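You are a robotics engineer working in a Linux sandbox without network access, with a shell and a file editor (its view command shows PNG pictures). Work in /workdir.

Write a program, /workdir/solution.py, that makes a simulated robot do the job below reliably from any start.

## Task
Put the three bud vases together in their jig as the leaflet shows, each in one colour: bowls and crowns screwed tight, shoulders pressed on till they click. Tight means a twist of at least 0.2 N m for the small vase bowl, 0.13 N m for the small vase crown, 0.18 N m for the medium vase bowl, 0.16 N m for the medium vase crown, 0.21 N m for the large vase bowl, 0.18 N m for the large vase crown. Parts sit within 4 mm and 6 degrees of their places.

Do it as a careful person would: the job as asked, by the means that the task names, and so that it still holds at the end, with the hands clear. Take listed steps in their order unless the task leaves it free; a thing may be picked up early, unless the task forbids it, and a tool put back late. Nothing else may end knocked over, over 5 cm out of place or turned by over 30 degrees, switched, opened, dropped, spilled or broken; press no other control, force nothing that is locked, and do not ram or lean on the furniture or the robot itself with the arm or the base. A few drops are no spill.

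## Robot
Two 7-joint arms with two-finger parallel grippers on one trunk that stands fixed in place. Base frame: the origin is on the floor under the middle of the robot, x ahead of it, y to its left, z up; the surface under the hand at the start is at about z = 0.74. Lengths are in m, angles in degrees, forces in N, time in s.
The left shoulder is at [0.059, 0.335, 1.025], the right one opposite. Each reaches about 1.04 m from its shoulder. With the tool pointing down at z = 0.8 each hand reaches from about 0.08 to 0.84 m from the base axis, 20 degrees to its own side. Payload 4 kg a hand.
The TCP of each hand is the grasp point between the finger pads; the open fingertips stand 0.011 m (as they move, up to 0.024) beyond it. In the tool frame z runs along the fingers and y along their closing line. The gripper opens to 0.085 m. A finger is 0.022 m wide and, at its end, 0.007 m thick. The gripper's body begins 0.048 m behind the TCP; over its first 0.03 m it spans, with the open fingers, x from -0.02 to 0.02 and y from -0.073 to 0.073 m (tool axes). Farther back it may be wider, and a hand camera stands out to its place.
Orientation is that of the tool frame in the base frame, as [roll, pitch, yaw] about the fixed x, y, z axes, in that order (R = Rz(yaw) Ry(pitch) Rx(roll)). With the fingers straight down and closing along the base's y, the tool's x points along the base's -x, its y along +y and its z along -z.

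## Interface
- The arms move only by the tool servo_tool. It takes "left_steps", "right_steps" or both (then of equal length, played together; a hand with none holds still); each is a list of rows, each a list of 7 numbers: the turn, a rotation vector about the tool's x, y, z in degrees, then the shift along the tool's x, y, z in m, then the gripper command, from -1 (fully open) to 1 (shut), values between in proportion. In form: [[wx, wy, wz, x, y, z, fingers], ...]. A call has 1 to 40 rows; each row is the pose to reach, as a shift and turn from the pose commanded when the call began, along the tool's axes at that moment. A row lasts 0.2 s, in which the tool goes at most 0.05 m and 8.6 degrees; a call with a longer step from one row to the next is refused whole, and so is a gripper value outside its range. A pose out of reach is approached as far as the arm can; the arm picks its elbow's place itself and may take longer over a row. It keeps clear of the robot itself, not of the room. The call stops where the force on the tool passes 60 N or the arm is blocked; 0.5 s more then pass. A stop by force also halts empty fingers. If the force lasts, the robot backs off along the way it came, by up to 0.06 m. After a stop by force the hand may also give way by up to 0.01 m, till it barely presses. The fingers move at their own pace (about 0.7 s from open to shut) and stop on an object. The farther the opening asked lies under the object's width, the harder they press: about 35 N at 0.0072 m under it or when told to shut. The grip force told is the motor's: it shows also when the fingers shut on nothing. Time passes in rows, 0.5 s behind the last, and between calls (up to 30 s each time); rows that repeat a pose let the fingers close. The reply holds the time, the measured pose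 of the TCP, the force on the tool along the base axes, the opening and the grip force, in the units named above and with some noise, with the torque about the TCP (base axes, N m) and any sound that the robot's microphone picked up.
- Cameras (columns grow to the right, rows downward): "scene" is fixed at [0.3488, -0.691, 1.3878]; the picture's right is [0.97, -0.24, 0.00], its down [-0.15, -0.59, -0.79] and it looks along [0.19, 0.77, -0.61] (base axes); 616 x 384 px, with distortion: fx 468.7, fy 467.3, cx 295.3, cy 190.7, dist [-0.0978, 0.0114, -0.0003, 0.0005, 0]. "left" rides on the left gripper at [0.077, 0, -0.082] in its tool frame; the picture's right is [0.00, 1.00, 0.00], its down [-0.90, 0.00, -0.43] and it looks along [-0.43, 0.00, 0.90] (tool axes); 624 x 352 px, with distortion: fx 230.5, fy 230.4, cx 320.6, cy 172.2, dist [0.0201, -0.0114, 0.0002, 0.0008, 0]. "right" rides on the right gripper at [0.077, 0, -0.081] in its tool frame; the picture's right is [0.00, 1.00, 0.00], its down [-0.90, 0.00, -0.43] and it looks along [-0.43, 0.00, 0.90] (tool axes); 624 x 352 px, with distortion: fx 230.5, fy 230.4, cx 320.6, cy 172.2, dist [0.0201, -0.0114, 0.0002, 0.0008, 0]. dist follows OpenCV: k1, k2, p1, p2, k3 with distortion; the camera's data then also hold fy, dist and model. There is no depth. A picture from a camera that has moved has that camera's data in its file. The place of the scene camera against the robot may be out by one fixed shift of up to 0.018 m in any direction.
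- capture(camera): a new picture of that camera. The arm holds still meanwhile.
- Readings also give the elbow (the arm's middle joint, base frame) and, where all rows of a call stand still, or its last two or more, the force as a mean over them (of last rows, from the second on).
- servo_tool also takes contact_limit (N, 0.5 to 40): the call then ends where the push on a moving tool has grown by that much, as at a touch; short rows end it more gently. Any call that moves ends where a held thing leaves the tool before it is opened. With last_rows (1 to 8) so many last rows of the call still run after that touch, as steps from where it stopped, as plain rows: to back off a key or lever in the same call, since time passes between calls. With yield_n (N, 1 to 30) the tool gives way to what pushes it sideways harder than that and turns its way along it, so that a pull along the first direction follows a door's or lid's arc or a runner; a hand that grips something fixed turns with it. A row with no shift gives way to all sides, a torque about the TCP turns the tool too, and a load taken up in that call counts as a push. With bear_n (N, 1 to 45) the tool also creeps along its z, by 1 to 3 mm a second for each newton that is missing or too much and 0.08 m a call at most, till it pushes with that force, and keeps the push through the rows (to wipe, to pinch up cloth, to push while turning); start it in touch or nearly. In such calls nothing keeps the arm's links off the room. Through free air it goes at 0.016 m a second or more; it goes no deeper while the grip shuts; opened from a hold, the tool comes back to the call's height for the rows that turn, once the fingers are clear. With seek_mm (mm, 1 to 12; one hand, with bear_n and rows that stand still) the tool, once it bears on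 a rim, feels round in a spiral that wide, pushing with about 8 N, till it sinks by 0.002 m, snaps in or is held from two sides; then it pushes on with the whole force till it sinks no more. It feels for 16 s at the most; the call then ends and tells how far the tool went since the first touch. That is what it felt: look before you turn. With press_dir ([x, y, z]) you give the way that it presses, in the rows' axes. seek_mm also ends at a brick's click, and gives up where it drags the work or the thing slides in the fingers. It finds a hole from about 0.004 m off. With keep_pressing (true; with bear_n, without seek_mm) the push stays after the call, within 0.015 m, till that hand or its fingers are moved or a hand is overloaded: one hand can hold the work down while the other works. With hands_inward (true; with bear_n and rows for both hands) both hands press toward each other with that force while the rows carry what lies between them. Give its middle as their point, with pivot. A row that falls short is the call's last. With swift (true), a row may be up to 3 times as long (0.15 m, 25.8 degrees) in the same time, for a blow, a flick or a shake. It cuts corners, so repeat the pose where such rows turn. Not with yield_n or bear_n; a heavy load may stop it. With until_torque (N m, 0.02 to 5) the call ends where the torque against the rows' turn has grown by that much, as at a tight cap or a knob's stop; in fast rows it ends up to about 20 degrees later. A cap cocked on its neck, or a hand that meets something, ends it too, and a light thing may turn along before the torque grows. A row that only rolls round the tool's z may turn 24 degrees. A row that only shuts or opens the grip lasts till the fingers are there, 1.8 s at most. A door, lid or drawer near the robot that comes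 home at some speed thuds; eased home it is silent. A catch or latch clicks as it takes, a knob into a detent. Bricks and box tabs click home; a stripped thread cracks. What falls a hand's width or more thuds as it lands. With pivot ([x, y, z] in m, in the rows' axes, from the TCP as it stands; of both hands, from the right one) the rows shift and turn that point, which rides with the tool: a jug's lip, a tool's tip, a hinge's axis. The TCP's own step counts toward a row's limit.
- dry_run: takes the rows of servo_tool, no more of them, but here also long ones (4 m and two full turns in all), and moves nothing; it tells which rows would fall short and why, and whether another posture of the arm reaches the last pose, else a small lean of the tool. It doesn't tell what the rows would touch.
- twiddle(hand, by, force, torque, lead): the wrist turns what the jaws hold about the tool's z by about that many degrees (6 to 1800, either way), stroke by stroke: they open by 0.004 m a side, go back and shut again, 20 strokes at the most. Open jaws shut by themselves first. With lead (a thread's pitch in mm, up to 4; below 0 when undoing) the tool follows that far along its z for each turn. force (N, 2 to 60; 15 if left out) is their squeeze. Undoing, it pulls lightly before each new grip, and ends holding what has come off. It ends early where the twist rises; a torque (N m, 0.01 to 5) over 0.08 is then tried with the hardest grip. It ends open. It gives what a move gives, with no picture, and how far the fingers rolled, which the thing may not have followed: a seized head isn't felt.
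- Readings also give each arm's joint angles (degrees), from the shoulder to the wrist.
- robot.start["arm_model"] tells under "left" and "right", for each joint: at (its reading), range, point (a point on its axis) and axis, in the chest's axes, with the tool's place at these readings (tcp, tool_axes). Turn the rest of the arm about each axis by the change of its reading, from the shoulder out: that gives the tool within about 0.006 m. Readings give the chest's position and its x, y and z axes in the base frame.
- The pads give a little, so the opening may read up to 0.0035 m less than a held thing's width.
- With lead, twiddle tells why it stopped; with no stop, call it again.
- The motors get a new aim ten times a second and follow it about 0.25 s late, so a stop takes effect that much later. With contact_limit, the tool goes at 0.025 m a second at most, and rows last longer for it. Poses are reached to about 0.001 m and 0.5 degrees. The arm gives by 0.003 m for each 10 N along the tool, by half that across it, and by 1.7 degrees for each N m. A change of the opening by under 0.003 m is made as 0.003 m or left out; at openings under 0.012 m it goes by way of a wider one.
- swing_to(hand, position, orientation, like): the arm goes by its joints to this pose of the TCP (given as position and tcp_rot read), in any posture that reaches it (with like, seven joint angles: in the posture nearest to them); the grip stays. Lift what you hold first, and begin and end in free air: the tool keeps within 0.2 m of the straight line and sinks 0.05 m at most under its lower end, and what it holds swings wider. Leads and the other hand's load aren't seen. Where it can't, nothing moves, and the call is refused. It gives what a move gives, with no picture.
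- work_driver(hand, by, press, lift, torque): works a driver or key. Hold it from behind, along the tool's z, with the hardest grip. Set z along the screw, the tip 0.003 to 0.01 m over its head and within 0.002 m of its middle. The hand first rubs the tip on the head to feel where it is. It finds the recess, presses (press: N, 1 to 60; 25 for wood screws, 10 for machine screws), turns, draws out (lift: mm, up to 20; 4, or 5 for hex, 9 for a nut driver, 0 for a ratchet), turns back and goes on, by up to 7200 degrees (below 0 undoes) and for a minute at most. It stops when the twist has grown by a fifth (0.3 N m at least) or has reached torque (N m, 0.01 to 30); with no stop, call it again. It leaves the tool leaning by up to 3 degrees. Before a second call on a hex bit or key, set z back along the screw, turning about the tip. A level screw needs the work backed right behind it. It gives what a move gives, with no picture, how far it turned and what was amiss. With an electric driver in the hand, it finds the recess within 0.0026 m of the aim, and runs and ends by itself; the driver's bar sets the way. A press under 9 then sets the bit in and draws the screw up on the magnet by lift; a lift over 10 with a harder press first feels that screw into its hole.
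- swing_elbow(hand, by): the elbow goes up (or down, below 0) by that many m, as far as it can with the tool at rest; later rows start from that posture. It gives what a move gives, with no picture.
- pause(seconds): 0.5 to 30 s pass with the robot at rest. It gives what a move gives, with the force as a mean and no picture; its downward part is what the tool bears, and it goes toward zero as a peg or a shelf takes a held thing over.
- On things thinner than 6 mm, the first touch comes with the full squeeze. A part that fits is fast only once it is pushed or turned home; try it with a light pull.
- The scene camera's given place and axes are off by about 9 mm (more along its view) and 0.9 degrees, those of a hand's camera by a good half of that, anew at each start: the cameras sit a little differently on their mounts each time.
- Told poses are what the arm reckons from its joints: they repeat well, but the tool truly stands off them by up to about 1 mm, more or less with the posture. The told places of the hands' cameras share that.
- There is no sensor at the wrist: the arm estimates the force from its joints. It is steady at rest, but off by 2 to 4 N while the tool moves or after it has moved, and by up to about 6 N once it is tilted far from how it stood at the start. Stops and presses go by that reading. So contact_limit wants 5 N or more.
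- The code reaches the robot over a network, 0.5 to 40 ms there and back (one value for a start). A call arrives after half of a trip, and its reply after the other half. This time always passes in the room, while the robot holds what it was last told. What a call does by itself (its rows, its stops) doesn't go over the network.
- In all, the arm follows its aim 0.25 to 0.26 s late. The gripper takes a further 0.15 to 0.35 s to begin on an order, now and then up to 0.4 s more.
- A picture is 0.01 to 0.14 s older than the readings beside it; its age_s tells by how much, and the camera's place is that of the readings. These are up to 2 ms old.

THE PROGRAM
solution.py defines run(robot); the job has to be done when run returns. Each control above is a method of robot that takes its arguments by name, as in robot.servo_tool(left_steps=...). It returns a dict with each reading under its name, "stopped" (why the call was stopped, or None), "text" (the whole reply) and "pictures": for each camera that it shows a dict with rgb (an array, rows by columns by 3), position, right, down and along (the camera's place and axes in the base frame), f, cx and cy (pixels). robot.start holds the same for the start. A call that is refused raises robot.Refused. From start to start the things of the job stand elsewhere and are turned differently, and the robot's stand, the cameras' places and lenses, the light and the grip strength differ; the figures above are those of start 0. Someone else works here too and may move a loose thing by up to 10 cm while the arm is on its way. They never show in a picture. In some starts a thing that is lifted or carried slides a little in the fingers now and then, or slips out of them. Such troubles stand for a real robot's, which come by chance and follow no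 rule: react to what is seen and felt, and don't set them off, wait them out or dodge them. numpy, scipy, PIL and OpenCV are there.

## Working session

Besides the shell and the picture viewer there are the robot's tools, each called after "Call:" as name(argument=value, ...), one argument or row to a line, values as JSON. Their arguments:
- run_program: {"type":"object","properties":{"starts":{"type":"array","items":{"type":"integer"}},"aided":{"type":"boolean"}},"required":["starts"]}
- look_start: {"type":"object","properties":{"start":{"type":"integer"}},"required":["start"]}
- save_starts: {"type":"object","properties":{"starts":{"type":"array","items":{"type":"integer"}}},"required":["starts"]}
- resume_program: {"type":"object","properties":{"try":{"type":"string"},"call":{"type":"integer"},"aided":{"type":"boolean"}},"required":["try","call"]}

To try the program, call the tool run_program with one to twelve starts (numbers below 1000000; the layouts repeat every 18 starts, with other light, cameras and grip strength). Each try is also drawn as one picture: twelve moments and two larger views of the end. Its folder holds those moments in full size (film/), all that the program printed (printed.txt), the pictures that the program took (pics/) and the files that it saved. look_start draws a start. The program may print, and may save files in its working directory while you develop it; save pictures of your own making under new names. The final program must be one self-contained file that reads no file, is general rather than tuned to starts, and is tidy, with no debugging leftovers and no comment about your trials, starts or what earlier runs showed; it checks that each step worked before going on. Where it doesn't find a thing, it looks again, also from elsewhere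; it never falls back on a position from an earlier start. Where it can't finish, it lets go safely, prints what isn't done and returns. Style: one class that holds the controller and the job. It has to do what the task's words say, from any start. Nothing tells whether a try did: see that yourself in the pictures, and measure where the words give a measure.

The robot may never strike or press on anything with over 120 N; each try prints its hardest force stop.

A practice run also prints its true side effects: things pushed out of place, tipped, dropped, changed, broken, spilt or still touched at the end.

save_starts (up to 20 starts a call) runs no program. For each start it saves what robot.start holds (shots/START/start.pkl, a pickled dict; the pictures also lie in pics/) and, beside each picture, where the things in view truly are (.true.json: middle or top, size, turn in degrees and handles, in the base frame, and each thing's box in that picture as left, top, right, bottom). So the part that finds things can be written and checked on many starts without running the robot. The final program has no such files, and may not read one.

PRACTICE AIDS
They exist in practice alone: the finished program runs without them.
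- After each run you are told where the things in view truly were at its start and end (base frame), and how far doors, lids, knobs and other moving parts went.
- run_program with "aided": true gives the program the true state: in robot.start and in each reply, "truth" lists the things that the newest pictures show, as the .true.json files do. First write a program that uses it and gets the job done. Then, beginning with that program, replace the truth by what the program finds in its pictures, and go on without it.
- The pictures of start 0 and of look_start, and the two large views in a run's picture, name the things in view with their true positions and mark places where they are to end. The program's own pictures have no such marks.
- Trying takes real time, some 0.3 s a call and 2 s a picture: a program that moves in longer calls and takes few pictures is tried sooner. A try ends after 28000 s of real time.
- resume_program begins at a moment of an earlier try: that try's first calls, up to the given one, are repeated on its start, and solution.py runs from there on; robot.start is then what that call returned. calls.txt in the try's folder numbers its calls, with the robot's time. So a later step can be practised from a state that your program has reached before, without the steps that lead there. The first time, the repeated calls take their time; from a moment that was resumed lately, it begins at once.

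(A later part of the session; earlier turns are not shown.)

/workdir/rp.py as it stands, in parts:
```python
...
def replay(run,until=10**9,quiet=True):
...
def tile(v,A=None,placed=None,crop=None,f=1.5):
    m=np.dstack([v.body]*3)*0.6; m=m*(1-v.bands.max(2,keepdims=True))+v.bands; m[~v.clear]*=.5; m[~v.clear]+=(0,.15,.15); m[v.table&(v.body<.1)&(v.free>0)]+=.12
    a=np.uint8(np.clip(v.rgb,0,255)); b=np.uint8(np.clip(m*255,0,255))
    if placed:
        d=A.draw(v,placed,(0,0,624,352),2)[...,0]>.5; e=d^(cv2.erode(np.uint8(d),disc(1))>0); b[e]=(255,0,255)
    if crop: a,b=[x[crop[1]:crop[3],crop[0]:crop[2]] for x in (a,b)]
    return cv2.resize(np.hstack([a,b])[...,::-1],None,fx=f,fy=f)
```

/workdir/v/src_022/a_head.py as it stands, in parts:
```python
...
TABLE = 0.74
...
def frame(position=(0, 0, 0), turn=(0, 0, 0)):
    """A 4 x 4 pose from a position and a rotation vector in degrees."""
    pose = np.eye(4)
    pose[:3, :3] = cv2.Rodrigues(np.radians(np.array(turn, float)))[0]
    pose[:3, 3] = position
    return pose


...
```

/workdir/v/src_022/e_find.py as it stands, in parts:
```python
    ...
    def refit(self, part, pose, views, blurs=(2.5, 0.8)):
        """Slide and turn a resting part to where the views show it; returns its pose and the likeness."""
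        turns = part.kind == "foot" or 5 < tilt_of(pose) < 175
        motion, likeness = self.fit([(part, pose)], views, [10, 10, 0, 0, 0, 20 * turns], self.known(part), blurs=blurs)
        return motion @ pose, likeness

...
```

Call:
run_program(
  starts=[8,9,10,15],
  aided=true,
)

```text
start 8: the program ran to its end; ended at 1734 s after 723 calls; force stops 0; side effects: none; picture: runs/022_start8/film.png
truly, at the start (base frame, m): small vase foot middle [0.692, 0.143, 0.768], turned -149.0 degrees; small vase stem middle [0.777, -0.139, 0.75], turned -44.0 degrees; medium vase foot middle [0.519, 0.151, 0.771], turned 98.0 degrees; medium vase stem middle [0.688, 0.025, 0.751], turned 179.0 degrees; large vase foot middle [0.789, 0.045, 0.774], turned 25.0 degrees; large vase stem middle [0.691, -0.178, 0.753], turned -49.0 degrees; small vase bowl middle [0.789, -0.426, 0.757], turned -123.0 degrees; small vase shoulder middle [0.764, -0.226, 0.759], turned 0.0 degrees; small vase crown middle [0.516, -0.046, 0.754], turned -29.0 degrees; medium vase bowl middle [0.443, -0.145, 0.759], turned 57.0 degrees; medium vase shoulder middle [0.714, -0.076, 0.762], turned -4.0 degrees; medium vase crown middle [0.599, -0.348, 0.755], turned -135.0 degrees; large vase bowl middle [0.693, -0.306, 0.761], turned 47.0 degrees; large vase shoulder middle [0.684, -0.441, 0.764], turned -47.0 degrees; large vase crown middle [0.785, 0.342, 0.757], turned 131.0 degrees
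truly, at the end (base frame, m): small vase foot middle [0.612, 0.03, 0.778], turned -151.0 degrees; small vase stem middle [0.612, 0.03, 0.789], turned -1.0 degrees; medium vase foot middle [0.612, -0.07, 0.781], turned 90.0 degrees; medium vase stem middle [0.613, -0.07, 0.794], turned 179.0 degrees; large vase foot middle [0.612, -0.17, 0.784], turned 32.0 degrees; large vase stem middle [0.612, -0.17, 0.799], turned -50.0 degrees; small vase bowl middle [0.612, 0.03, 0.816], turned 146.0 degrees; small vase shoulder middle [0.612, 0.03, 0.848], turned -80.0 degrees; small vase crown middle [0.612, 0.03, 0.875], turned 127.0 degrees; medium vase bowl middle [0.612, -0.07, 0.824], turned -65.0 degrees; medium vase shoulder middle [0.612, -0.07, 0.861], turned -31.0 degrees; medium vase crown middle [0.612, -0.07, 0.892], turned -81.0 degrees; large vase bowl middle [0.612, -0.17, 0.833], turned -113.0 degrees; large vase shoulder middle [0.612, -0.17, 0.875], turned -80.0 degrees; large vase crown middle [0.612, -0.17, 0.91], turned 50.0 degrees; leaflet middle [0.976, -0.07, 0.873], turned -90.0 degrees
all three vases are put together
1733.7 #723 END real 2644s cpu 47s elbow-wall 0.169 {'servo_tool': (521, 1401), 'swing_to': (4, 7), 'capture': (187, 221), 'twiddle': (11, 971)}

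start 9: the program ran to its end; ended at 814 s after 313 calls; force stops 0; side effects: none; picture: runs/022_start9/film.png
truly, at the start (base frame, m): small vase foot middle [0.704, 0.105, 0.768], turned -88.0 degrees; small vase stem middle [0.677, 0.17, 0.75], turned 69.0 degrees; medium vase foot middle [0.486, 0.374, 0.771], turned 33.0 degrees; medium vase stem middle [0.792, 0.326, 0.751], turned 136.0 degrees; large vase foot middle [0.689, 0.3, 0.774], turned -76.0 degrees; large vase stem middle [0.515, 0.199, 0.753], turned -41.0 degrees; small vase bowl middle [0.786, -0.343, 0.757], turned 72.0 degrees; small vase shoulder middle [0.564, -0.376, 0.759], turned 65.0 degrees; small vase crown middle [0.593, 0.265, 0.754], turned 122.0 degrees; medium vase bowl middle [0.645, -0.291, 0.759], turned -73.0 degrees; medium vase shoulder middle [0.779, 0.193, 0.762], turned 94.0 degrees; medium vase crown middle [0.761, -0.206, 0.755], turned 70.0 degrees; large vase bowl middle [0.697, -0.002, 0.761], turned 137.0 degrees; large vase shoulder middle [0.636, -0.498, 0.764], turned -23.0 degrees; large vase crown middle [0.613, 0.18, 0.757], turned 65.0 degrees
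truly, at the end (base frame, m): small vase foot middle [0.563, 0.08, 0.778], turned -90.0 degrees; small vase stem middle [0.677, 0.17, 0.75], turned 69.0 degrees; medium vase foot middle [0.563, -0.02, 0.781], turned 29.0 degrees; medium vase stem middle [0.792, 0.326, 0.751], turned 136.0 degrees; large vase foot middle [0.418, 0.104, 0.757], turned 20.0 degrees; large vase stem middle [0.515, 0.199, 0.753], turned -41.0 degrees; small vase bowl middle [0.786, -0.343, 0.757], turned 72.0 degrees; small vase shoulder middle [0.564, -0.376, 0.759], turned 65.0 degrees; small vase crown middle [0.593, 0.265, 0.754], turned 122.0 degrees; medium vase bowl middle [0.645, -0.291, 0.759], turned -73.0 degrees; medium vase shoulder middle [0.779, 0.193, 0.762], turned 94.0 degrees; medium vase crown middle [0.761, -0.206, 0.755], turned 70.0 degrees; large vase bowl middle [0.697, -0.002, 0.761], turned 137.0 degrees; large vase shoulder middle [0.636, -0.498, 0.764], turned -23.0 degrees; large vase crown middle [0.613, 0.18, 0.757], turned 65.0 degrees
stopped: DEV cut off
 814.3 #313 END real 1069s cpu 121s elbow-wall 0.164 {'servo_tool': (190, 781), 'capture': (115, 150), 'swing_to': (8, 15)}

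start 10: the program ran to its end; ended at 2398 s after 973 calls; force stops 0; side effects: none; picture: runs/022_start10/film.png
truly, at the start (base frame, m): small vase foot middle [0.64, 0.176, 0.768], turned -38.0 degrees; small vase stem middle [0.758, -0.127, 0.75], turned 43.0 degrees; medium vase foot middle [0.459, 0.305, 0.771], turned 18.0 degrees; medium vase stem middle [0.717, 0.046, 0.751], turned -135.0 degrees; large vase foot middle [0.827, 0.305, 0.774], turned -77.0 degrees; large vase stem middle [0.694, -0.148, 0.753], turned 23.0 degrees; small vase bowl middle [0.726, -0.34, 0.757], turned -96.0 degrees; small vase shoulder middle [0.783, -0.228, 0.759], turned 44.0 degrees; small vase crown middle [0.531, 0.012, 0.754], turned 117.0 degrees; medium vase bowl middle [0.576, -0.302, 0.759], turned 119.0 degrees; medium vase shoulder middle [0.801, 0.057, 0.762], turned -16.0 degrees; medium vase crown middle [0.814, -0.398, 0.755], turned 82.0 degrees; large vase bowl middle [0.505, -0.109, 0.761], turned -161.0 degrees; large vase shoulder middle [0.918, -0.415, 0.764], turned -113.0 degrees; large vase crown middle [0.492, 0.127, 0.757], turned -161.0 degrees
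truly, at the end (base frame, m): small vase foot middle [0.612, 0.03, 0.778], turned -31.0 degrees; small vase stem middle [0.612, 0.03, 0.789], turned 2.0 degrees; medium vase foot middle [0.612, -0.07, 0.781], turned 30.0 degrees; medium vase stem middle [0.612, -0.07, 0.794], turned -142.0 degrees; large vase foot middle [0.612, -0.17, 0.784], turned -91.0 degrees; large vase stem middle [0.612, -0.17, 0.799], turned 47.0 degrees; small vase bowl middle [0.612, 0.03, 0.816], turned -141.0 degrees; small vase shoulder middle [0.612, 0.03, 0.848], turned 53.0 degrees; small vase crown middle [0.612, 0.03, 0.875], turned 36.0 degrees; medium vase bowl middle [0.612, -0.07, 0.824], turned -11.0 degrees; medium vase shoulder middle [0.612, -0.07, 0.861], turned -90.0 degrees; medium vase crown middle [0.612, -0.07, 0.892], turned 70.0 degrees; large vase bowl middle [0.612, -0.17, 0.833], turned 167.0 degrees; large vase shoulder middle [0.612, -0.17, 0.875], turned -148.0 degrees; large vase crown middle [0.612, -0.17, 0.91], turned 118.0 degrees; leaflet middle [0.97, -0.054, 0.873], turned -88.0 degrees
all three vases are put together
2397.5 #973 END real 3524s cpu 167s elbow-wall 0.166 {'servo_tool': (679, 2026), 'swing_to': (9, 20), 'capture': (274, 332), 'twiddle': (11, 978)}

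start 15: the program ran to its end; ended at 1763 s after 736 calls; force stops 0; side effects: none; picture: runs/022_start15/film.png
truly, at the start (base frame, m): small vase foot middle [0.525, 0.365, 0.768], turned -178.0 degrees; small vase stem middle [0.721, 0.184, 0.75], turned 150.0 degrees; medium vase foot middle [0.766, 0.359, 0.771], turned -17.0 degrees; medium vase stem middle [0.792, 0.201, 0.751], turned 83.0 degrees; large vase foot middle [0.435, 0.19, 0.774], turned -47.0 degrees; large vase stem middle [0.541, 0.218, 0.753], turned 86.0 degrees; small vase bowl middle [0.758, -0.413, 0.757], turned -166.0 degrees; small vase shoulder middle [0.825, -0.272, 0.759], turned 77.0 degrees; small vase crown middle [0.627, 0.3, 0.754], turned 85.0 degrees; medium vase bowl middle [0.658, -0.238, 0.759], turned 59.0 degrees; medium vase shoulder middle [0.761, 0.112, 0.762], turned 73.0 degrees; medium vase crown middle [0.51, -0.157, 0.755], turned 47.0 degrees; large vase bowl middle [0.42, -0.261, 0.761], turned -110.0 degrees; large vase shoulder middle [0.764, -0.143, 0.764], turned 113.0 degrees; large vase crown middle [0.658, 0.185, 0.757], turned -22.0 degrees
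truly, at the end (base frame, m): small vase foot middle [0.612, 0.08, 0.778], turned 149.0 degrees; small vase stem middle [0.612, 0.08, 0.789], turned 165.0 degrees; medium vase foot middle [0.612, -0.02, 0.781], turned -31.0 degrees; large vase foot middle [0.612, -0.12, 0.784], turned -90.0 degrees; small vase bowl middle [0.612, 0.08, 0.816], turned -166.0 degrees; small vase shoulder middle [0.612, 0.08, 0.848], turned 146.0 degrees; small vase crown middle [0.612, 0.08, 0.875], turned 110.0 degrees; medium vase bowl middle [0.612, -0.02, 0.825], turned 116.0 degrees; medium vase shoulder middle [0.612, -0.02, 0.861], turned -122.0 degrees; medium vase crown middle [0.612, -0.02, 0.893], turned -114.0 degrees; large vase bowl middle [0.612, -0.12, 0.833], turned -130.0 degrees; large vase shoulder middle [0.612, -0.12, 0.875], turned 72.0 degrees; large vase crown middle [0.612, -0.12, 0.91], turned -134.0 degrees
all three vases are put together
1763.4 #736 END real 2642s cpu 52s elbow-wall 0.167 {'servo_tool': (529, 1430), 'swing_to': (12, 25), 'capture': (184, 218), 'twiddle': (11, 917)}
```

```bash
cd /workdir; sed -n '/DROP large foot/,$p' runs/022_start9/log.txt | cut -c1-200 | head -70; grep -h "UNDO" runs/022_*/log.txt
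```

```text
 168.1 #98    DROP large foot row 18 of 31 rel [0.003, 0.054, 0.086] []
setback: the large vase foot was dropped (test)
 182.0 #104    seated large foot False [-0.09, -13.57]
 182.0 #104 recognise 3 views 4s missing [] moved []
 182.0 #104    found large foot [0.655, 0.089, 0.774] tilt 117 err[-0.6, -0.6, 1.8] tilt 114 dyaw 6.6
 202.5 #110    seated large foot False [-0.07, -18.57]
 202.5 #110 recognise 3 views 6s missing [] moved []
 202.5 #110    found large foot [0.655, 0.09, 0.773] tilt 116 err[-0.2, -0.6, 1.2] tilt 114 dyaw 16.2
 202.5 #110 PICK large foot right [0.661, 0.076, 0.782] yaw -60 roll 13 pitch -36->60 w 0.063 to [0.42, 0.08]
 218.6 #113    confirm 0.83 [0.7, -0.4] err[0.5, -1.0, 1.2] tilt 114 dyaw 16.5 w 0.0813
 223.3 #116    confirm LOST 0.44969505
setback: the large vase foot is not where it was
 245.4 #124    seated large foot False [-0.07, -26.67]
 245.4 #124 recognise 3 views 4s missing [] moved []
 245.4 #124    found large foot [0.655, 0.09, 0.773] tilt 116 err[-0.3, -0.2, 1.1] tilt 114 dyaw 15.5
 265.6 #130    seated large foot False [-0.07, -17.3]
 265.6 #130 recognise 3 views 4s missing [] moved []
 265.6 #130    found large foot [0.655, 0.09, 0.773] tilt 116 err[-0.3, -0.7, 1.3] tilt 114 dyaw -0.1
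 265.6 #130 PICK large foot right [0.661, 0.076, 0.782] yaw -60 roll 13 pitch -36->60 w 0.064 to [0.4, 0.08]
 280.0 #133    confirm 0.82 [0.8, -0.3] err[0.5, -1.0, 1.3] tilt 114 dyaw 0.3 w 0.0813
 284.9 #136    confirm LOST 0.4448483
setback: the large vase foot is not where it was
 307.8 #145    seated large foot False [-0.07, -33.97]
 307.8 #145 recognise 3 views 4s missing [] moved []
 307.8 #145    found large foot [0.656, 0.09, 0.773] tilt 116 err[-0.1, -0.3, 1.1] tilt 114 dyaw 15.7
 328.0 #151    seated large foot False [-0.07, -7.88]
 328.0 #151 recognise 3 views 5s missing [] moved []
 328.0 #151    found large foot [0.656, 0.09, 0.773] tilt 116 err[-0.1, -0.6, 1.3] tilt 114 dyaw 15.6
 328.0 #151 PICK large foot right [0.661, 0.077, 0.782] yaw -60 roll 13 pitch -36->60 w 0.064 to [0.42, 0.08]
 343.4 #154    confirm 0.83 [0.6, -0.6] err[0.5, -1.2, 1.3] tilt 114 dyaw 15.7 w 0.0813
 348.3 #157    confirm LOST 0.43667012
setback: the large vase foot is not where it was
 356.2 #159    square_up right [-60.0, -0.0, -28.0, 108.0, -0.0, 72.0, 32.0] [-60.0, -0.0, -28.0, 108.0, -0.0, 72.0, 32.0] []
 370.2 #165    seated large foot False [-0.07, -16.58]
 370.2 #165 recognise 3 views 6s missing [] moved []
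 370.2 #165    found large foot [0.655, 0.09, 0.773] tilt 116 err[-0.2, -0.3, 1.1] tilt 114 dyaw 15.8
 392.5 #171    seated large foot False [-0.07, -18.4]
 392.5 #171 recognise 3 views 5s missing [] moved []
 392.5 #171    found large foot [0.656, 0.09, 0.773] tilt 116 err[-0.1, -0.5, 1.3] tilt 114 dyaw -16.0
 392.5 #171 PICK large foot right [0.661, 0.077, 0.782] yaw -60 roll 13 pitch -36->60 w 0.064 to [0.42, 0.08]
 407.4 #174    confirm 0.83 [0.6, -0.5] err[0.5, -1.0, 1.3] tilt 114 dyaw -15.6 w 0.0813
 412.3 #177    confirm LOST 0.45195246
setback: the large vase foot is not where it was
 432.9 #184    seated large foot False [-0.06, -30.72]
 432.9 #184 recognise 3 views 3s missing [] moved []
 432.9 #184    found large foot [0.655, 0.09, 0.773] tilt 115 err[-0.1, -0.4, 1.1] tilt 114 dyaw 15.7
 452.8 #190    seated large foot False [-0.07, -16.71]
 452.8 #190 recognise 3 views 5s missing [] moved []
 452.8 #190    found large foot [0.655, 0.09, 0.773] tilt 116 err[-0.3, -0.6, 1.2] tilt 114 dyaw 15.8
 452.8 #190 PICK large foot right [0.661, 0.077, 0.782] yaw -60 roll 13 pitch -36->60 w 0.064 to [0.42, 0.08]
 467.9 #193    confirm 0.82 [0.6, -0.4] err[0.4, -1.0, 1.2] tilt 114 dyaw 16.0 w 0.0813
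 472.8 #196    confirm LOST 0.4461347
setback: the large vase foot is not where it was
 493.4 #203    seated large foot False [-0.07, -32.96]
 493.4 #203 recognise 3 views 3s missing [] moved []
 493.4 #203    found large foot [0.655, 0.09, 0.773] tilt 115 err[-0.2, -0.5, 1.0] tilt 114 dyaw 15.8
 513.2 #209    seated large foot False [-0.07, -10.46]
 513.2 #209 recognise 3 views 5s missing [] moved []
 513.2 #209    found large foot [0.655, 0.09, 0.773] tilt 116 err[-0.3, -0.5, 1.3] tilt 114 dyaw -0.6
 513.2 #209 PICK large foot right [0.661, 0.077, 0.782] yaw -60 roll 13 pitch -36->60 w 0.064 to [0.42, 0.08]
 528.5 #212    confirm 0.82 [0.8, -0.7] err[0.6, -1.2, 1.3] tilt 114 dyaw -0.1 w 0.0813
 533.3 #215    confirm LOST 0.44176346
setback: the large vase foot is not where it was
 542.1 #218    square_up right [-60.0, -0.0, -28.0, 108.0, -0.0, 72.0, 32.0] [-60.0, -0.0, -29.0, 108.0, -0.0, 72.0, 32.0] []
 556.3 #224    seated large foot False [-0.07, -22.75]
 556.3 #224 recognise 3 views 5s missing [] moved []
 556.3 #224    found large foot [0.655, 0.09, 0.773] tilt 115 err[-0.2, -0.5, 1.0] tilt 114 dyaw 15.7
 578.4 #230    seated large foot False [-0.07, -11.87]
 578.4 #230 recognise 3 views 5s missing [] moved []
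 578.4 #230    found large foot [0.655, 0.09, 0.773] tilt 116 err[-0.3, -0.5, 1.3] tilt 114 dyaw -0.4
1216.4 #536    UNDO torque [0.04, -0.07, -0.03, -0.14, -0.22, -0.29, -0.26]
2363.4 #962    UNDO torque [-0.09, -0.09, -0.4, -0.45, -0.37, -0.4, -0.38]
 616.1 #297    UNDO torque [-0.07, -0.05, -0.04, -0.25, -0.32, -0.29, -0.21]
1724.7 #725    UNDO torque [0.04, -0.1, -0.28, -0.27, -0.32, -0.26, -0.17]
 535.2 #268    UNDO torque [-0.07, 0.12, 0.06, -0.26, -0.15, -0.25, -0.32]
1698.7 #712    UNDO torque [-0.05, -0.06, 0.01, -0.38, -0.48, -0.51, -0.47]
```

```bash
cd /workdir; for k in 8 10 15; do echo == $k; grep -h "DROP\|setback\|found\|PICK.*pitch -\?[1-9][0-9]*->\|PICK.*->-\?[1-9]\|LOST\|plan_moving\|heard" runs/022_start$k/log.txt | grep -v "snap\|was dropped" | cut -c1-150; done
```

```text
== 8
 145.6 #89 PICK large foot left [0.784, 0.046, 0.809] yaw -22 roll -0 pitch 25->25 w 0.008 to [0.49, -0.27]
 183.5 #110    DROP large foot row 4 of 11 rel [-0.092, -0.141, 0.031] []
 196.0 #116    found large foot [0.503, -0.243, 0.74] tilt 0 err[0.4, -1.0, -0.2] tilt 0 dyaw 0.0
setback: the large vase foot does not go into its place
 273.1 #161 PICK small stem right [0.776, -0.14, 0.769] yaw -5 roll -0 pitch 15->15 w 0.02 to [0.53, -0.27]
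 376.5 #230 PICK small bowl right [0.786, -0.427, 0.78] yaw -7 roll -0 pitch 15->15 w 0.044 to [0.62, -0.53]
setback: the medium vase bowl slipped out of the fingers
 581.2 #291    found medium bowl [0.456, -0.141, 0.74] tilt 0 err[0.0, -0.6, 0.1] tilt 0
 722.1 #322    DROP large bowl row 8 of 16 rel [-0.005, -0.157, 0.094] []
 735.1 #328    found large bowl [0.68, -0.282, 0.783] tilt 180 err[-0.4, -0.7, 0.4] tilt 180
 753.6 #334    found large bowl [0.679, -0.282, 0.783] tilt 180 err[-0.8, -0.8, 0.4] tilt 180
 753.6 #334 PICK large bowl right [0.678, -0.283, 0.764] yaw -115 roll -0 pitch -30->60 w 0.06 to [0.51, -0.29]
 795.9 #353    found large bowl [0.489, -0.263, 0.75] tilt 59 err[-0.8, -0.7, -1.3] tilt 58
 813.2 #359    found large bowl [0.489, -0.263, 0.75] tilt 59 err[-0.9, -0.5, -1.3] tilt 58
 813.2 #359 PICK large bowl right [0.511, -0.29, 0.777] yaw -51 roll -0 pitch -25->34 w 0.06 to [0.49, -0.27]
 979.1 #407    DROP small shoulder row 7 of 24 rel [0.08, -0.072, 0.058] []
 992.2 #413    found small shoulder [0.716, -0.176, 0.74] tilt 0 err[-0.2, -1.1, 0.4] tilt 0
setback: the small vase shoulder slipped out of the fingers
1024.2 #432    found small shoulder [0.691, -0.147, 0.74] tilt 0 err[0.0, -1.1, 0.4] tilt 0
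1024.2 #432    plan_moving small shoulder True 2.1s
1024.2 #432 PICK small shoulder right [0.696, -0.145, 0.765] yaw 27 roll -0 pitch -5->-5 w 0.043 to [0.69, -0.29]
setback: the small vase shoulder slipped out of the fingers
1077.2 #459    found small shoulder [0.717, -0.167, 0.74] tilt 0 err[-0.5, -0.3, 0.4] tilt 0
1325.7 #587    DROP medium crown row 15 of 23 rel [-0.086, -0.084, 0.115] ['heard: thud']
1338.2 #593    found medium crown [0.516, -0.194, 0.75] tilt 70 err[0.1, -0.7, 0.2] tilt 70
1356.7 #599    found medium crown [0.516, -0.194, 0.751] tilt 71 err[0.1, -0.8, 0.7] tilt 70
1356.7 #599 PICK medium crown right [0.507, -0.222, 0.774] yaw 84 roll -14 pitch 24->-35 w 0.043 to [0.49, -0.18]
1398.3 #620    found medium crown [0.488, -0.189, 0.74] tilt 0 err[0.2, -0.5, 0.0] tilt 0
1498.9 #644 PICK large crown left [0.783, 0.34, 0.784] yaw 0 roll -0 pitch 15->15 w 0.05 to [0.47, -0.01]
setback: the large vase crown slipped out of the fingers
1541.2 #665    found large crown [0.537, 0.02, 0.751] tilt 69 err[-0.9, -1.1, 0.3] tilt 68
1559.2 #671    found large crown [0.537, 0.02, 0.752] tilt 70 err[-0.9, -1.1, 0.5] tilt 68
1559.2 #671 PICK large crown left [0.53, -0.013, 0.777] yaw -79 roll 28 pitch -2->60 w 0.05 to [0.46, -0.02]
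== 10
 145.0 #81    DROP medium foot row 8 of 24 rel [-0.123, 0.241, 0.049] []
 158.7 #87    found medium foot [0.481, 0.212, 0.74] tilt 0 err[0.8, -0.9, -0.6] tilt 0 dyaw -1.0
 186.3 #105 PICK large foot left [0.823, 0.305, 0.809] yaw -2 roll -0 pitch 20->20 w 0.008 to [0.43, -0.01]
 233.8 #132    DROP large foot row 15 of 17 rel [-0.064, -0.11, 0.033] []
 246.8 #138    found large foot [0.535, -0.167, 0.747] tilt 15 err[-0.2, 0.0, -0.9] tilt 16 dyaw -1.6
 272.8 #144    found large stem [0.695, -0.148, 0.74] tilt 0 err[0.7, -0.5, 0.0] tilt 0
 291.4 #150    found large foot [0.536, -0.167, 0.748] tilt 15 err[0.0, -0.0, -0.8] tilt 16 dyaw -2.2
 291.4 #150 PICK large foot right [0.521, -0.169, 0.815] yaw -29 roll 7 pitch -2->-15 w 0.008 to [0.47, -0.23]
 368.5 #187 PICK small stem right [0.757, -0.128, 0.769] yaw 16 roll -0 pitch 15->15 w 0.02 to [0.66, -0.29]
 407.1 #212    DROP small stem row 19 of 23 rel [-0.058, 0.082, 0.082] []
 466.9 #230    found small stem [0.562, -0.094, 0.759] tilt 15 err[-0.5, -0.1, 1.8] tilt 0
 486.4 #236 PICK small stem right [0.564, -0.096, 0.789] yaw 173 roll -4 pitch -0->-15 w 0.02 to [0.46, -0.03]
 501.1 #238    confirm LOST 0.04323435
setback: the small vase stem is not where it was
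 519.3 #245    found small stem [0.565, -0.095, 0.759] tilt 0 err[0.4, -0.4, 2.9] tilt 0
 547.3 #263 PICK medium stem left [0.714, 0.047, 0.769] yaw -24 roll -0 pitch 10->10 w 0.02 to [0.45, -0.01]
 598.3 #286    DROP medium stem row 8 of 12 rel [-0.077, 0.008, 0.077] []
 641.4 #298    found medium stem [0.516, -0.055, 0.748] tilt 77 err[-0.2, -0.0, 0.2] tilt 75
 659.3 #304    found medium stem [0.516, -0.056, 0.747] tilt 74 err[-0.3, -0.4, 0.4] tilt 75
 659.3 #304 PICK medium stem right [0.516, -0.056, 0.77] yaw 103 roll -0 pitch -10->-10 w 0.02 to [0.45, -0.04]
 698.0 #322    found medium stem [0.453, -0.042, 0.747] tilt 76 err[0.2, 0.3, 0.2] tilt 75
 723.5 #328    found medium stem [0.453, -0.042, 0.748] tilt 76 err[0.3, 0.3, 0.2] tilt 75
 723.5 #328 PICK medium stem left [0.45, -0.023, 0.768] yaw -81 roll -0 pitch 35->-35 w 0.02 to [0.44, -0.04]
 806.7 #373    confirm LOST 0.47424257
setback: the large vase stem is not where it was
 820.3 #379    found large stem [0.694, -0.148, 0.74] tilt 0 err[0.3, -0.0, 0.0] tilt 0
 831.7 #384    confirm LOST 0.44351113
setback: the large vase stem is not where it was
 845.2 #390    found large stem [0.694, -0.148, 0.74] tilt 0 err[0.3, -0.2, 0.0] tilt 0
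 856.5 #395    confirm LOST 0.4732296
setback: the large vase stem is not where it was
 870.0 #401    found large stem [0.694, -0.148, 0.74] tilt 0 err[0.2, -0.1, 0.0] tilt 0
 881.0 #406    confirm LOST 0.43746865
setback: the large vase stem is not where it was
 894.4 #412    found large stem [0.694, -0.148, 0.74] tilt 0 err[0.2, 0.3, 0.0] tilt 0
 905.5 #417    confirm LOST 0.4319368
setback: the large vase stem is not where it was
 919.0 #423    found large stem [0.694, -0.148, 0.74] tilt 0 err[0.4, 0.2, 0.0] tilt 0
 930.2 #428    confirm LOST 0.43913162
setback: the large vase stem is not where it was
 943.7 #434    found large stem [0.694, -0.148, 0.74] tilt 0 err[0.1, 0.1, 0.0] tilt 0
 954.7 #439    confirm LOST 0.48376495
setback: the large vase stem is not where it was
 968.3 #445    found large stem [0.694, -0.148, 0.74] tilt 0 err[0.5, 0.1, 0.0] tilt 0
1019.0 #479    DROP small bowl row 6 of 26 rel [0.064, -0.17, 0.038] []
1032.3 #485    found small bowl [0.696, -0.274, 0.748] tilt 61 err[-0.1, 0.1, 0.2] tilt 59
1050.0 #491    found small bowl [0.696, -0.274, 0.748] tilt 61 err[-0.2, -0.0, 0.1] tilt 59
1050.0 #491 PICK small bowl right [0.699, -0.25, 0.774] yaw 82 roll -0 pitch 0->60 w 0.044 to [0.66, -0.36]
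1379.4 #576    DROP large bowl row 5 of 9 rel [-0.072, -0.091, 0.085] []
1392.1 #582    found large bowl [0.51, -0.161, 0.751] tilt 62 err[-0.8, -0.8, -1.1] tilt 58
1410.6 #588    found large bowl [0.51, -0.16, 0.751] tilt 62 err[-0.5, -0.2, -1.2] tilt 58
1410.6 #588 PICK large bowl right [0.541, -0.17, 0.777] yaw -7 roll 13 pitch 1->60 w 0.06 to [0.45, -0.2]
1566.9 #625 PICK small shoulder right [0.786, -0.227, 0.766] yaw 8 roll -0 pitch 15->15 w 0.043 to [0.67, -0.31]
1633.6 #671 PICK medium shoulder left [0.8, 0.057, 0.766] yaw -21 roll -0 pitch 25->25 w 0.051 to [0.49, -0.09]
1714.6 #718 PICK large shoulder right [0.915, -0.415, 0.765] yaw -5 roll -0 pitch 35->35 w 0.058 to [0.66, -0.41]
1756.0 #743    DROP large shoulder row 10 of 24 rel [0.007, -0.21, 0.108] []
1769.3 #749    found large shoulder [0.626, -0.297, 0.74] tilt 0 err[-0.0, 0.1, 0.1] tilt 0
1812.8 #778 PICK small crown right [0.528, 0.011, 0.779] yaw 176 roll -0 pitch -10->-10 w 0.037 to [0.49, 0.01]
1933.9 #814 PICK medium crown right [0.81, -0.398, 0.781] yaw -5 roll -0 pitch 20->20 w 0.043 to [0.66, -0.39]
1978.9 #839    DROP medium crown row 23 of 28 rel [-0.067, -0.038, 0.141] ['heard: thud']
1991.6 #845    found medium crown [0.519, -0.194, 0.77] tilt 180 err[0.3, 0.2, 0.0] tilt 180
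2010.6 #851    found medium crown [0.519, -0.194, 0.77] tilt 180 err[0.3, 0.1, 0.0] tilt 180
2010.6 #851 PICK medium crown left [0.507, -0.198, 0.773] yaw 21 roll -0 pitch 60->-35 w 0.022 to [0.47, -0.2]
2069.3 #875    found medium crown [0.475, -0.195, 0.751] tilt 71 err[0.2, 0.2, 0.6] tilt 70
2087.1 #881    found medium crown [0.475, -0.195, 0.751] tilt 71 err[0.4, 0.2, 0.8] tilt 70
2087.1 #881 PICK medium crown right [0.495, -0.176, 0.773] yaw 31 roll -14 pitch 1->60 w 0.043 to [0.46, -0.19]
2127.8 #902    found medium crown [0.469, -0.189, 0.74] tilt 0 err[-0.4, 0.4, 0.0] tilt 0
== 15
 223.0 #119    DROP large foot row 7 of 16 rel [-0.111, -0.047, 0.025] []
 237.9 #125    found large foot [0.493, -0.052, 0.74] tilt 0 err[-0.7, -0.9, -0.2] tilt 0 dyaw 0.7
 298.0 #164 PICK medium stem left [0.792, 0.199, 0.769] yaw -50 roll -0 pitch 20->20 w 0.02 to [0.55, 0.3]
 407.5 #233 PICK small bowl right [0.756, -0.413, 0.78] yaw -6 roll -0 pitch 10->10 w 0.044 to [0.41, -0.16]
 451.9 #258    DROP small bowl row 3 of 18 rel [-0.173, -0.092, 0.02] []
 469.6 #265    found small bowl [0.422, -0.144, 0.74] tilt 0 err[-1.1, -0.1, -0.0] tilt 0
 656.0 #314    DROP medium bowl row 17 of 20 rel [-0.065, -0.001, 0.088] []
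 708.5 #347    found medium bowl [0.411, 0.031, 0.749] tilt 61 err[-0.8, -1.2, -0.2] tilt 58
 730.2 #355    found medium bowl [0.411, 0.031, 0.749] tilt 60 err[-0.9, -1.1, -0.1] tilt 58
 730.2 #355 PICK medium bowl right [0.435, 0.044, 0.777] yaw 29 roll -0 pitch 0->60 w 0.052 to [0.4, 0.04]
1010.9 #418 PICK small shoulder right [0.826, -0.272, 0.766] yaw 5 roll -0 pitch 20->20 w 0.043 to [0.49, -0.06]
1084.3 #463 PICK medium shoulder left [0.76, 0.111, 0.765] yaw -18 roll -0 pitch 15->15 w 0.051 to [0.55, 0.22]
1124.1 #489    DROP medium shoulder row 13 of 18 rel [-0.079, 0.029, 0.104] []
1138.2 #495    found medium shoulder [0.521, 0.036, 0.74] tilt 0 err[-0.6, -0.3, -0.0] tilt 0
1182.1 #520 PICK large shoulder right [0.763, -0.144, 0.764] yaw 15 roll -0 pitch 15->15 w 0.058 to [0.66, -0.26]
1264.8 #571    DROP small crown row 5 of 18 rel [-0.015, 0.241, 0.052] []
1278.4 #577    found small crown [0.608, 0.248, 0.749] tilt 72 err[-0.1, -0.4, 0.2] tilt 71
1295.8 #583    found small crown [0.608, 0.248, 0.749] tilt 71 err[0.0, -0.3, -0.1] tilt 71
1295.8 #583 PICK small crown left [0.62, 0.271, 0.77] yaw 63 roll -0 pitch -5->60 w 0.037 to [0.58, 0.25]
1563.5 #669    DROP large crown row 11 of 18 rel [-0.088, -0.055, 0.125] ['heard: thud']
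1576.7 #675    found large crown [0.517, -0.087, 0.751] tilt 69 err[-0.9, -0.1, 0.1] tilt 68
1588.0 #681    found large crown [0.518, -0.087, 0.751] tilt 69 err[-0.5, -0.1, 0.1] tilt 68
1588.0 #681 PICK large crown right [0.522, -0.133, 0.773] yaw 102 roll -14 pitch 34->-34 w 0.05 to [0.47, -0.08]
```

```bash
cd /workdir
sed -n 60,164p src/d_see.py; cat > t16.py <<'E'
from rp import *
ims=[]
for run,ns,i in (('runs/022_start9',(113,116),2),('runs/022_start10',(373,384),5)):
    A,V=replay(run,max(ns)+1)
    p=A.parts[i]
    for n in ns:
        v=V[n]; t=v.truth[p.name]
        if i==5: pose=frame([*t['centre'][:2],TABLE])
        else: pose=replay(run,n-1)[0].parts[i].pose
        pose,l=A.refit(p,pose,[v]); print(n,l,v.width,v.grey)
        ims.append(tile(v,A,[(p,pose)],crop=(170,60,470,352),f=1.3))
cv2.imwrite('v/s.png',np.vstack([np.hstack(ims[:2]),np.hstack(ims[2:])]))
E
time python3 t16.py
```

```text
        _, patches, stats, _ = cv2.connectedComponentsWithStats(cv2.morphologyEx(pale, cv2.MORPH_OPEN, disc(3)))
        paper = np.zeros_like(pale)
        for label in np.flatnonzero(stats[1:, cv2.CC_STAT_AREA] > 4000) + 1:
            cv2.fillConvexPoly(paper, cv2.convexHull(cv2.findNonZero(np.uint8(patches == label))), 1)
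        view.clear = (view.free > 0) & (cv2.dilate(paper, disc(2)) == 0)
        view.table = view.clear & (chroma < 0.16 * light) & (light > 0.45) & (light < bright)

        jig = self.jig[view.hand]
        wood = self.cover(view, apply(jig, box_points([[-0.05, -0.175, 0], [0.05, 0.175, JIG_TOP]], 0.02)), 3)
        tabs = wood & ~self.cover(view, apply(jig, box_points([[*-JIG_HALF, 0], [*JIG_HALF, JIG_TOP]], 0.02)), 3)
        yellow = (g - b) - 1.05 * (r - g)
        brass = np.where(wood & ~(tabs & (light > 0.9)), 3.2 * yellow - 0.1 * light,
                         (r - b - 0.1 * light) * ((yellow > 0.02 * light) | (b < 0.58 * r)))
        dyed = [np.uint8(strength > 0.1) for strength in
                (r - g - 2.2 * abs(g - b), 2.5 * np.minimum(g - r, 3 * (g - b)) - 0.1 * light, b - r - 0.15 * light)]
        colour = np.maximum(brass, chroma * cv2.dilate(np.max(dyed, axis=0), disc(1)))
        glint = np.maximum(light - 0.95 * bright, 0) * cv2.dilate(np.uint8(colour > 0.25), disc(5))
        glint *= view.free * (~wood | (b > 0.75 * r))
        strength = np.clip(np.maximum(colour, 0) + glint, 0, VIVID) * (paper == 0)
        solid = cv2.morphologyEx(np.uint8(strength > FAINT), cv2.MORPH_CLOSE, disc(2))
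        solid = cv2.morphologyEx(np.uint8(ndimage.binary_fill_holes(solid)), cv2.MORPH_OPEN, disc(1))
        edge = strength / np.maximum(cv2.dilate(strength, disc(2)), 2 * FAINT)
        view.body = np.maximum(edge * cv2.dilate(solid, disc(2)), cv2.erode(solid, disc(2)))
        view.bands = np.zeros_like(view.rgb)
        for size, hue in enumerate((r - 1.9 * g + 0.9 * b, g - r, b - r)):
            low, high = cv2.erode(hue, disc(2)), cv2.dilate(hue, disc(2))
            view.bands[..., size] = np.maximum((hue - low) / (high - low + 0.02) * cv2.dilate(dyed[size], disc(2)),
                                               cv2.erode(dyed[size], disc(1))) * view.body

    def window(self, view, placed, others):
        """What a view shows about these parts, with a weight that leaves out what hides or crowds them."""
        points = np.concatenate([apply(pose, part.skin[::5]) for part, pose in placed])
        depth = (points - view.camera[:3, 3]) @ view.camera[:3, 2]
        if depth.min() < 0.03:
            return None
        pixels, scale = self.project(view, points), view.lens["f"] / depth.mean()
        margin = int(0.007 * scale) + 2
        low = np.maximum(np.int32(pixels.min(0)) - margin, 0)
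        high = np.minimum(np.int32(pixels.max(0)) + margin + 1, view.body.shape[::-1])
        if (high - low).min() < 2 * margin:
            return None
        box, cut = (*low, *high), np.s_[low[1]:high[1], low[0]:high[0]]
        shape = np.uint8(self.draw(view, placed, box, 1)[..., 0])
        weight = view.clear[cut] & (cv2.dilate(shape, disc(margin)) > 0)
        near = [(part, part.pose) for part in others
                if np.linalg.norm(part.pose[:2, 3] - points[0, :2]) < 0.2
                and (part.pose[:3, 3] - view.camera[:3, 3]) @ view.camera[:3, 2] > 0.05]
        near += [entry for entry in view.load if entry[0] is not placed[0][0]]
        weight &= cv2.dilate(self.draw(view, near, box, 1)[..., 0], disc(3)) == 0
        weight &= ~self.dots(view)[cut]
        seen = (weight * shape).sum() / max(cv2.contourArea(cv2.convexHull(np.float32(pixels))), 1)
        if seen < 0.25:
            return None
        return SimpleNamespace(view=view, box=box, scale=scale, size=placed[0][0].size,
                               weight=np.float32(weight)[..., None], body=view.body[cut], bands=view.bands[cut])

    def fit(self, placed, views, loose, others=(), axes=None, blurs=(2.5, 0.8)):
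        """Move parts of one colour, as one piece, until they cover what the views show of them.

        loose tells how far they may shift (mm) along the axes and turn (degrees) about them.  Returns the
        motion and the likeness, which is 1 at best and None where no view shows the parts.
        """
        loose = np.array(loose, float)
        free = np.flatnonzero(loose)
        pivot = frame(np.mean([middle(part, pose) for part, pose in placed], axis=0))
        pivot[:3, :3] = np.eye(3) if axes is None else axes[:3, :3]

        def motion(p):
            return pivot @ frame(p[:3] * MM, p[3:]) @ np.linalg.inv(pivot)

        def moved(p):
            return [(part, motion(p) @ pose) for part, pose in placed]

        def misses(p, blur):
            layers = [(self.draw(w.view, moved(p), w.box, 4 if w.scale < 1000 else 2)
                       - np.dstack([w.body, w.bands[..., w.size]])) * w.weight for w in windows]
            return np.concatenate([cv2.GaussianBlur(layer, (0, 0), max(blur * MM * w.scale, 0.8)).ravel()
                                   for layer, w in zip(layers, windows)])

        p = np.zeros(6)
        for blur in blurs:
            windows = [w for w in (self.window(view, moved(p), others) for view in views) if w]
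            if not windows:
                return np.eye(4), None
            for _ in range(7 * bool(len(free))):
                miss = misses(p, blur)
                nudges = np.diag([0.4] * 3 + [1.5] * 3)[free] * blur
                slopes = np.array([(misses(p + nudge, blur) - misses(p - nudge, blur)) / (2 * nudge.sum())
                                   for nudge in nudges])
                stiff = np.diag(3 / loose[free] ** 2)
                step = np.linalg.solve(slopes @ slopes.T + stiff, -slopes @ miss - stiff @ p[free])
                p[free] += step
                if (abs(step) < 0.2 * nudges.sum(1)).all():
                    break
        return motion(p), self.likeness(moved(p), windows)

    def likeness(self, placed, windows):
        """How well parts of one colour explain what the windows show: 1 at best."""
        wrong = area = 0
        for w in windows:
            model = self.draw(w.view, placed, w.box, 2)
            bands = model[..., 1:] * (np.arange(3) == w.size)
            wrong += (abs(np.dstack([model[..., 0] - w.body, bands - w.bands])) * w.weight).sum()
            area += (model[..., :1] * w.weight).sum()
        return 1 - wrong / max(area, 1)
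diverged 118 swing_to
diverged 113 capture
113 0.83166754 0.0813 94.833336
diverged 116 capture
116 0.44969505 0.0813 101.166664
diverged 386 capture
373 0.4743629 0.0364 135.5
384 0.44397658 0.0371 139.16667
real	3m43.564s
user	3m56.979s
sys	0m2.381s
```

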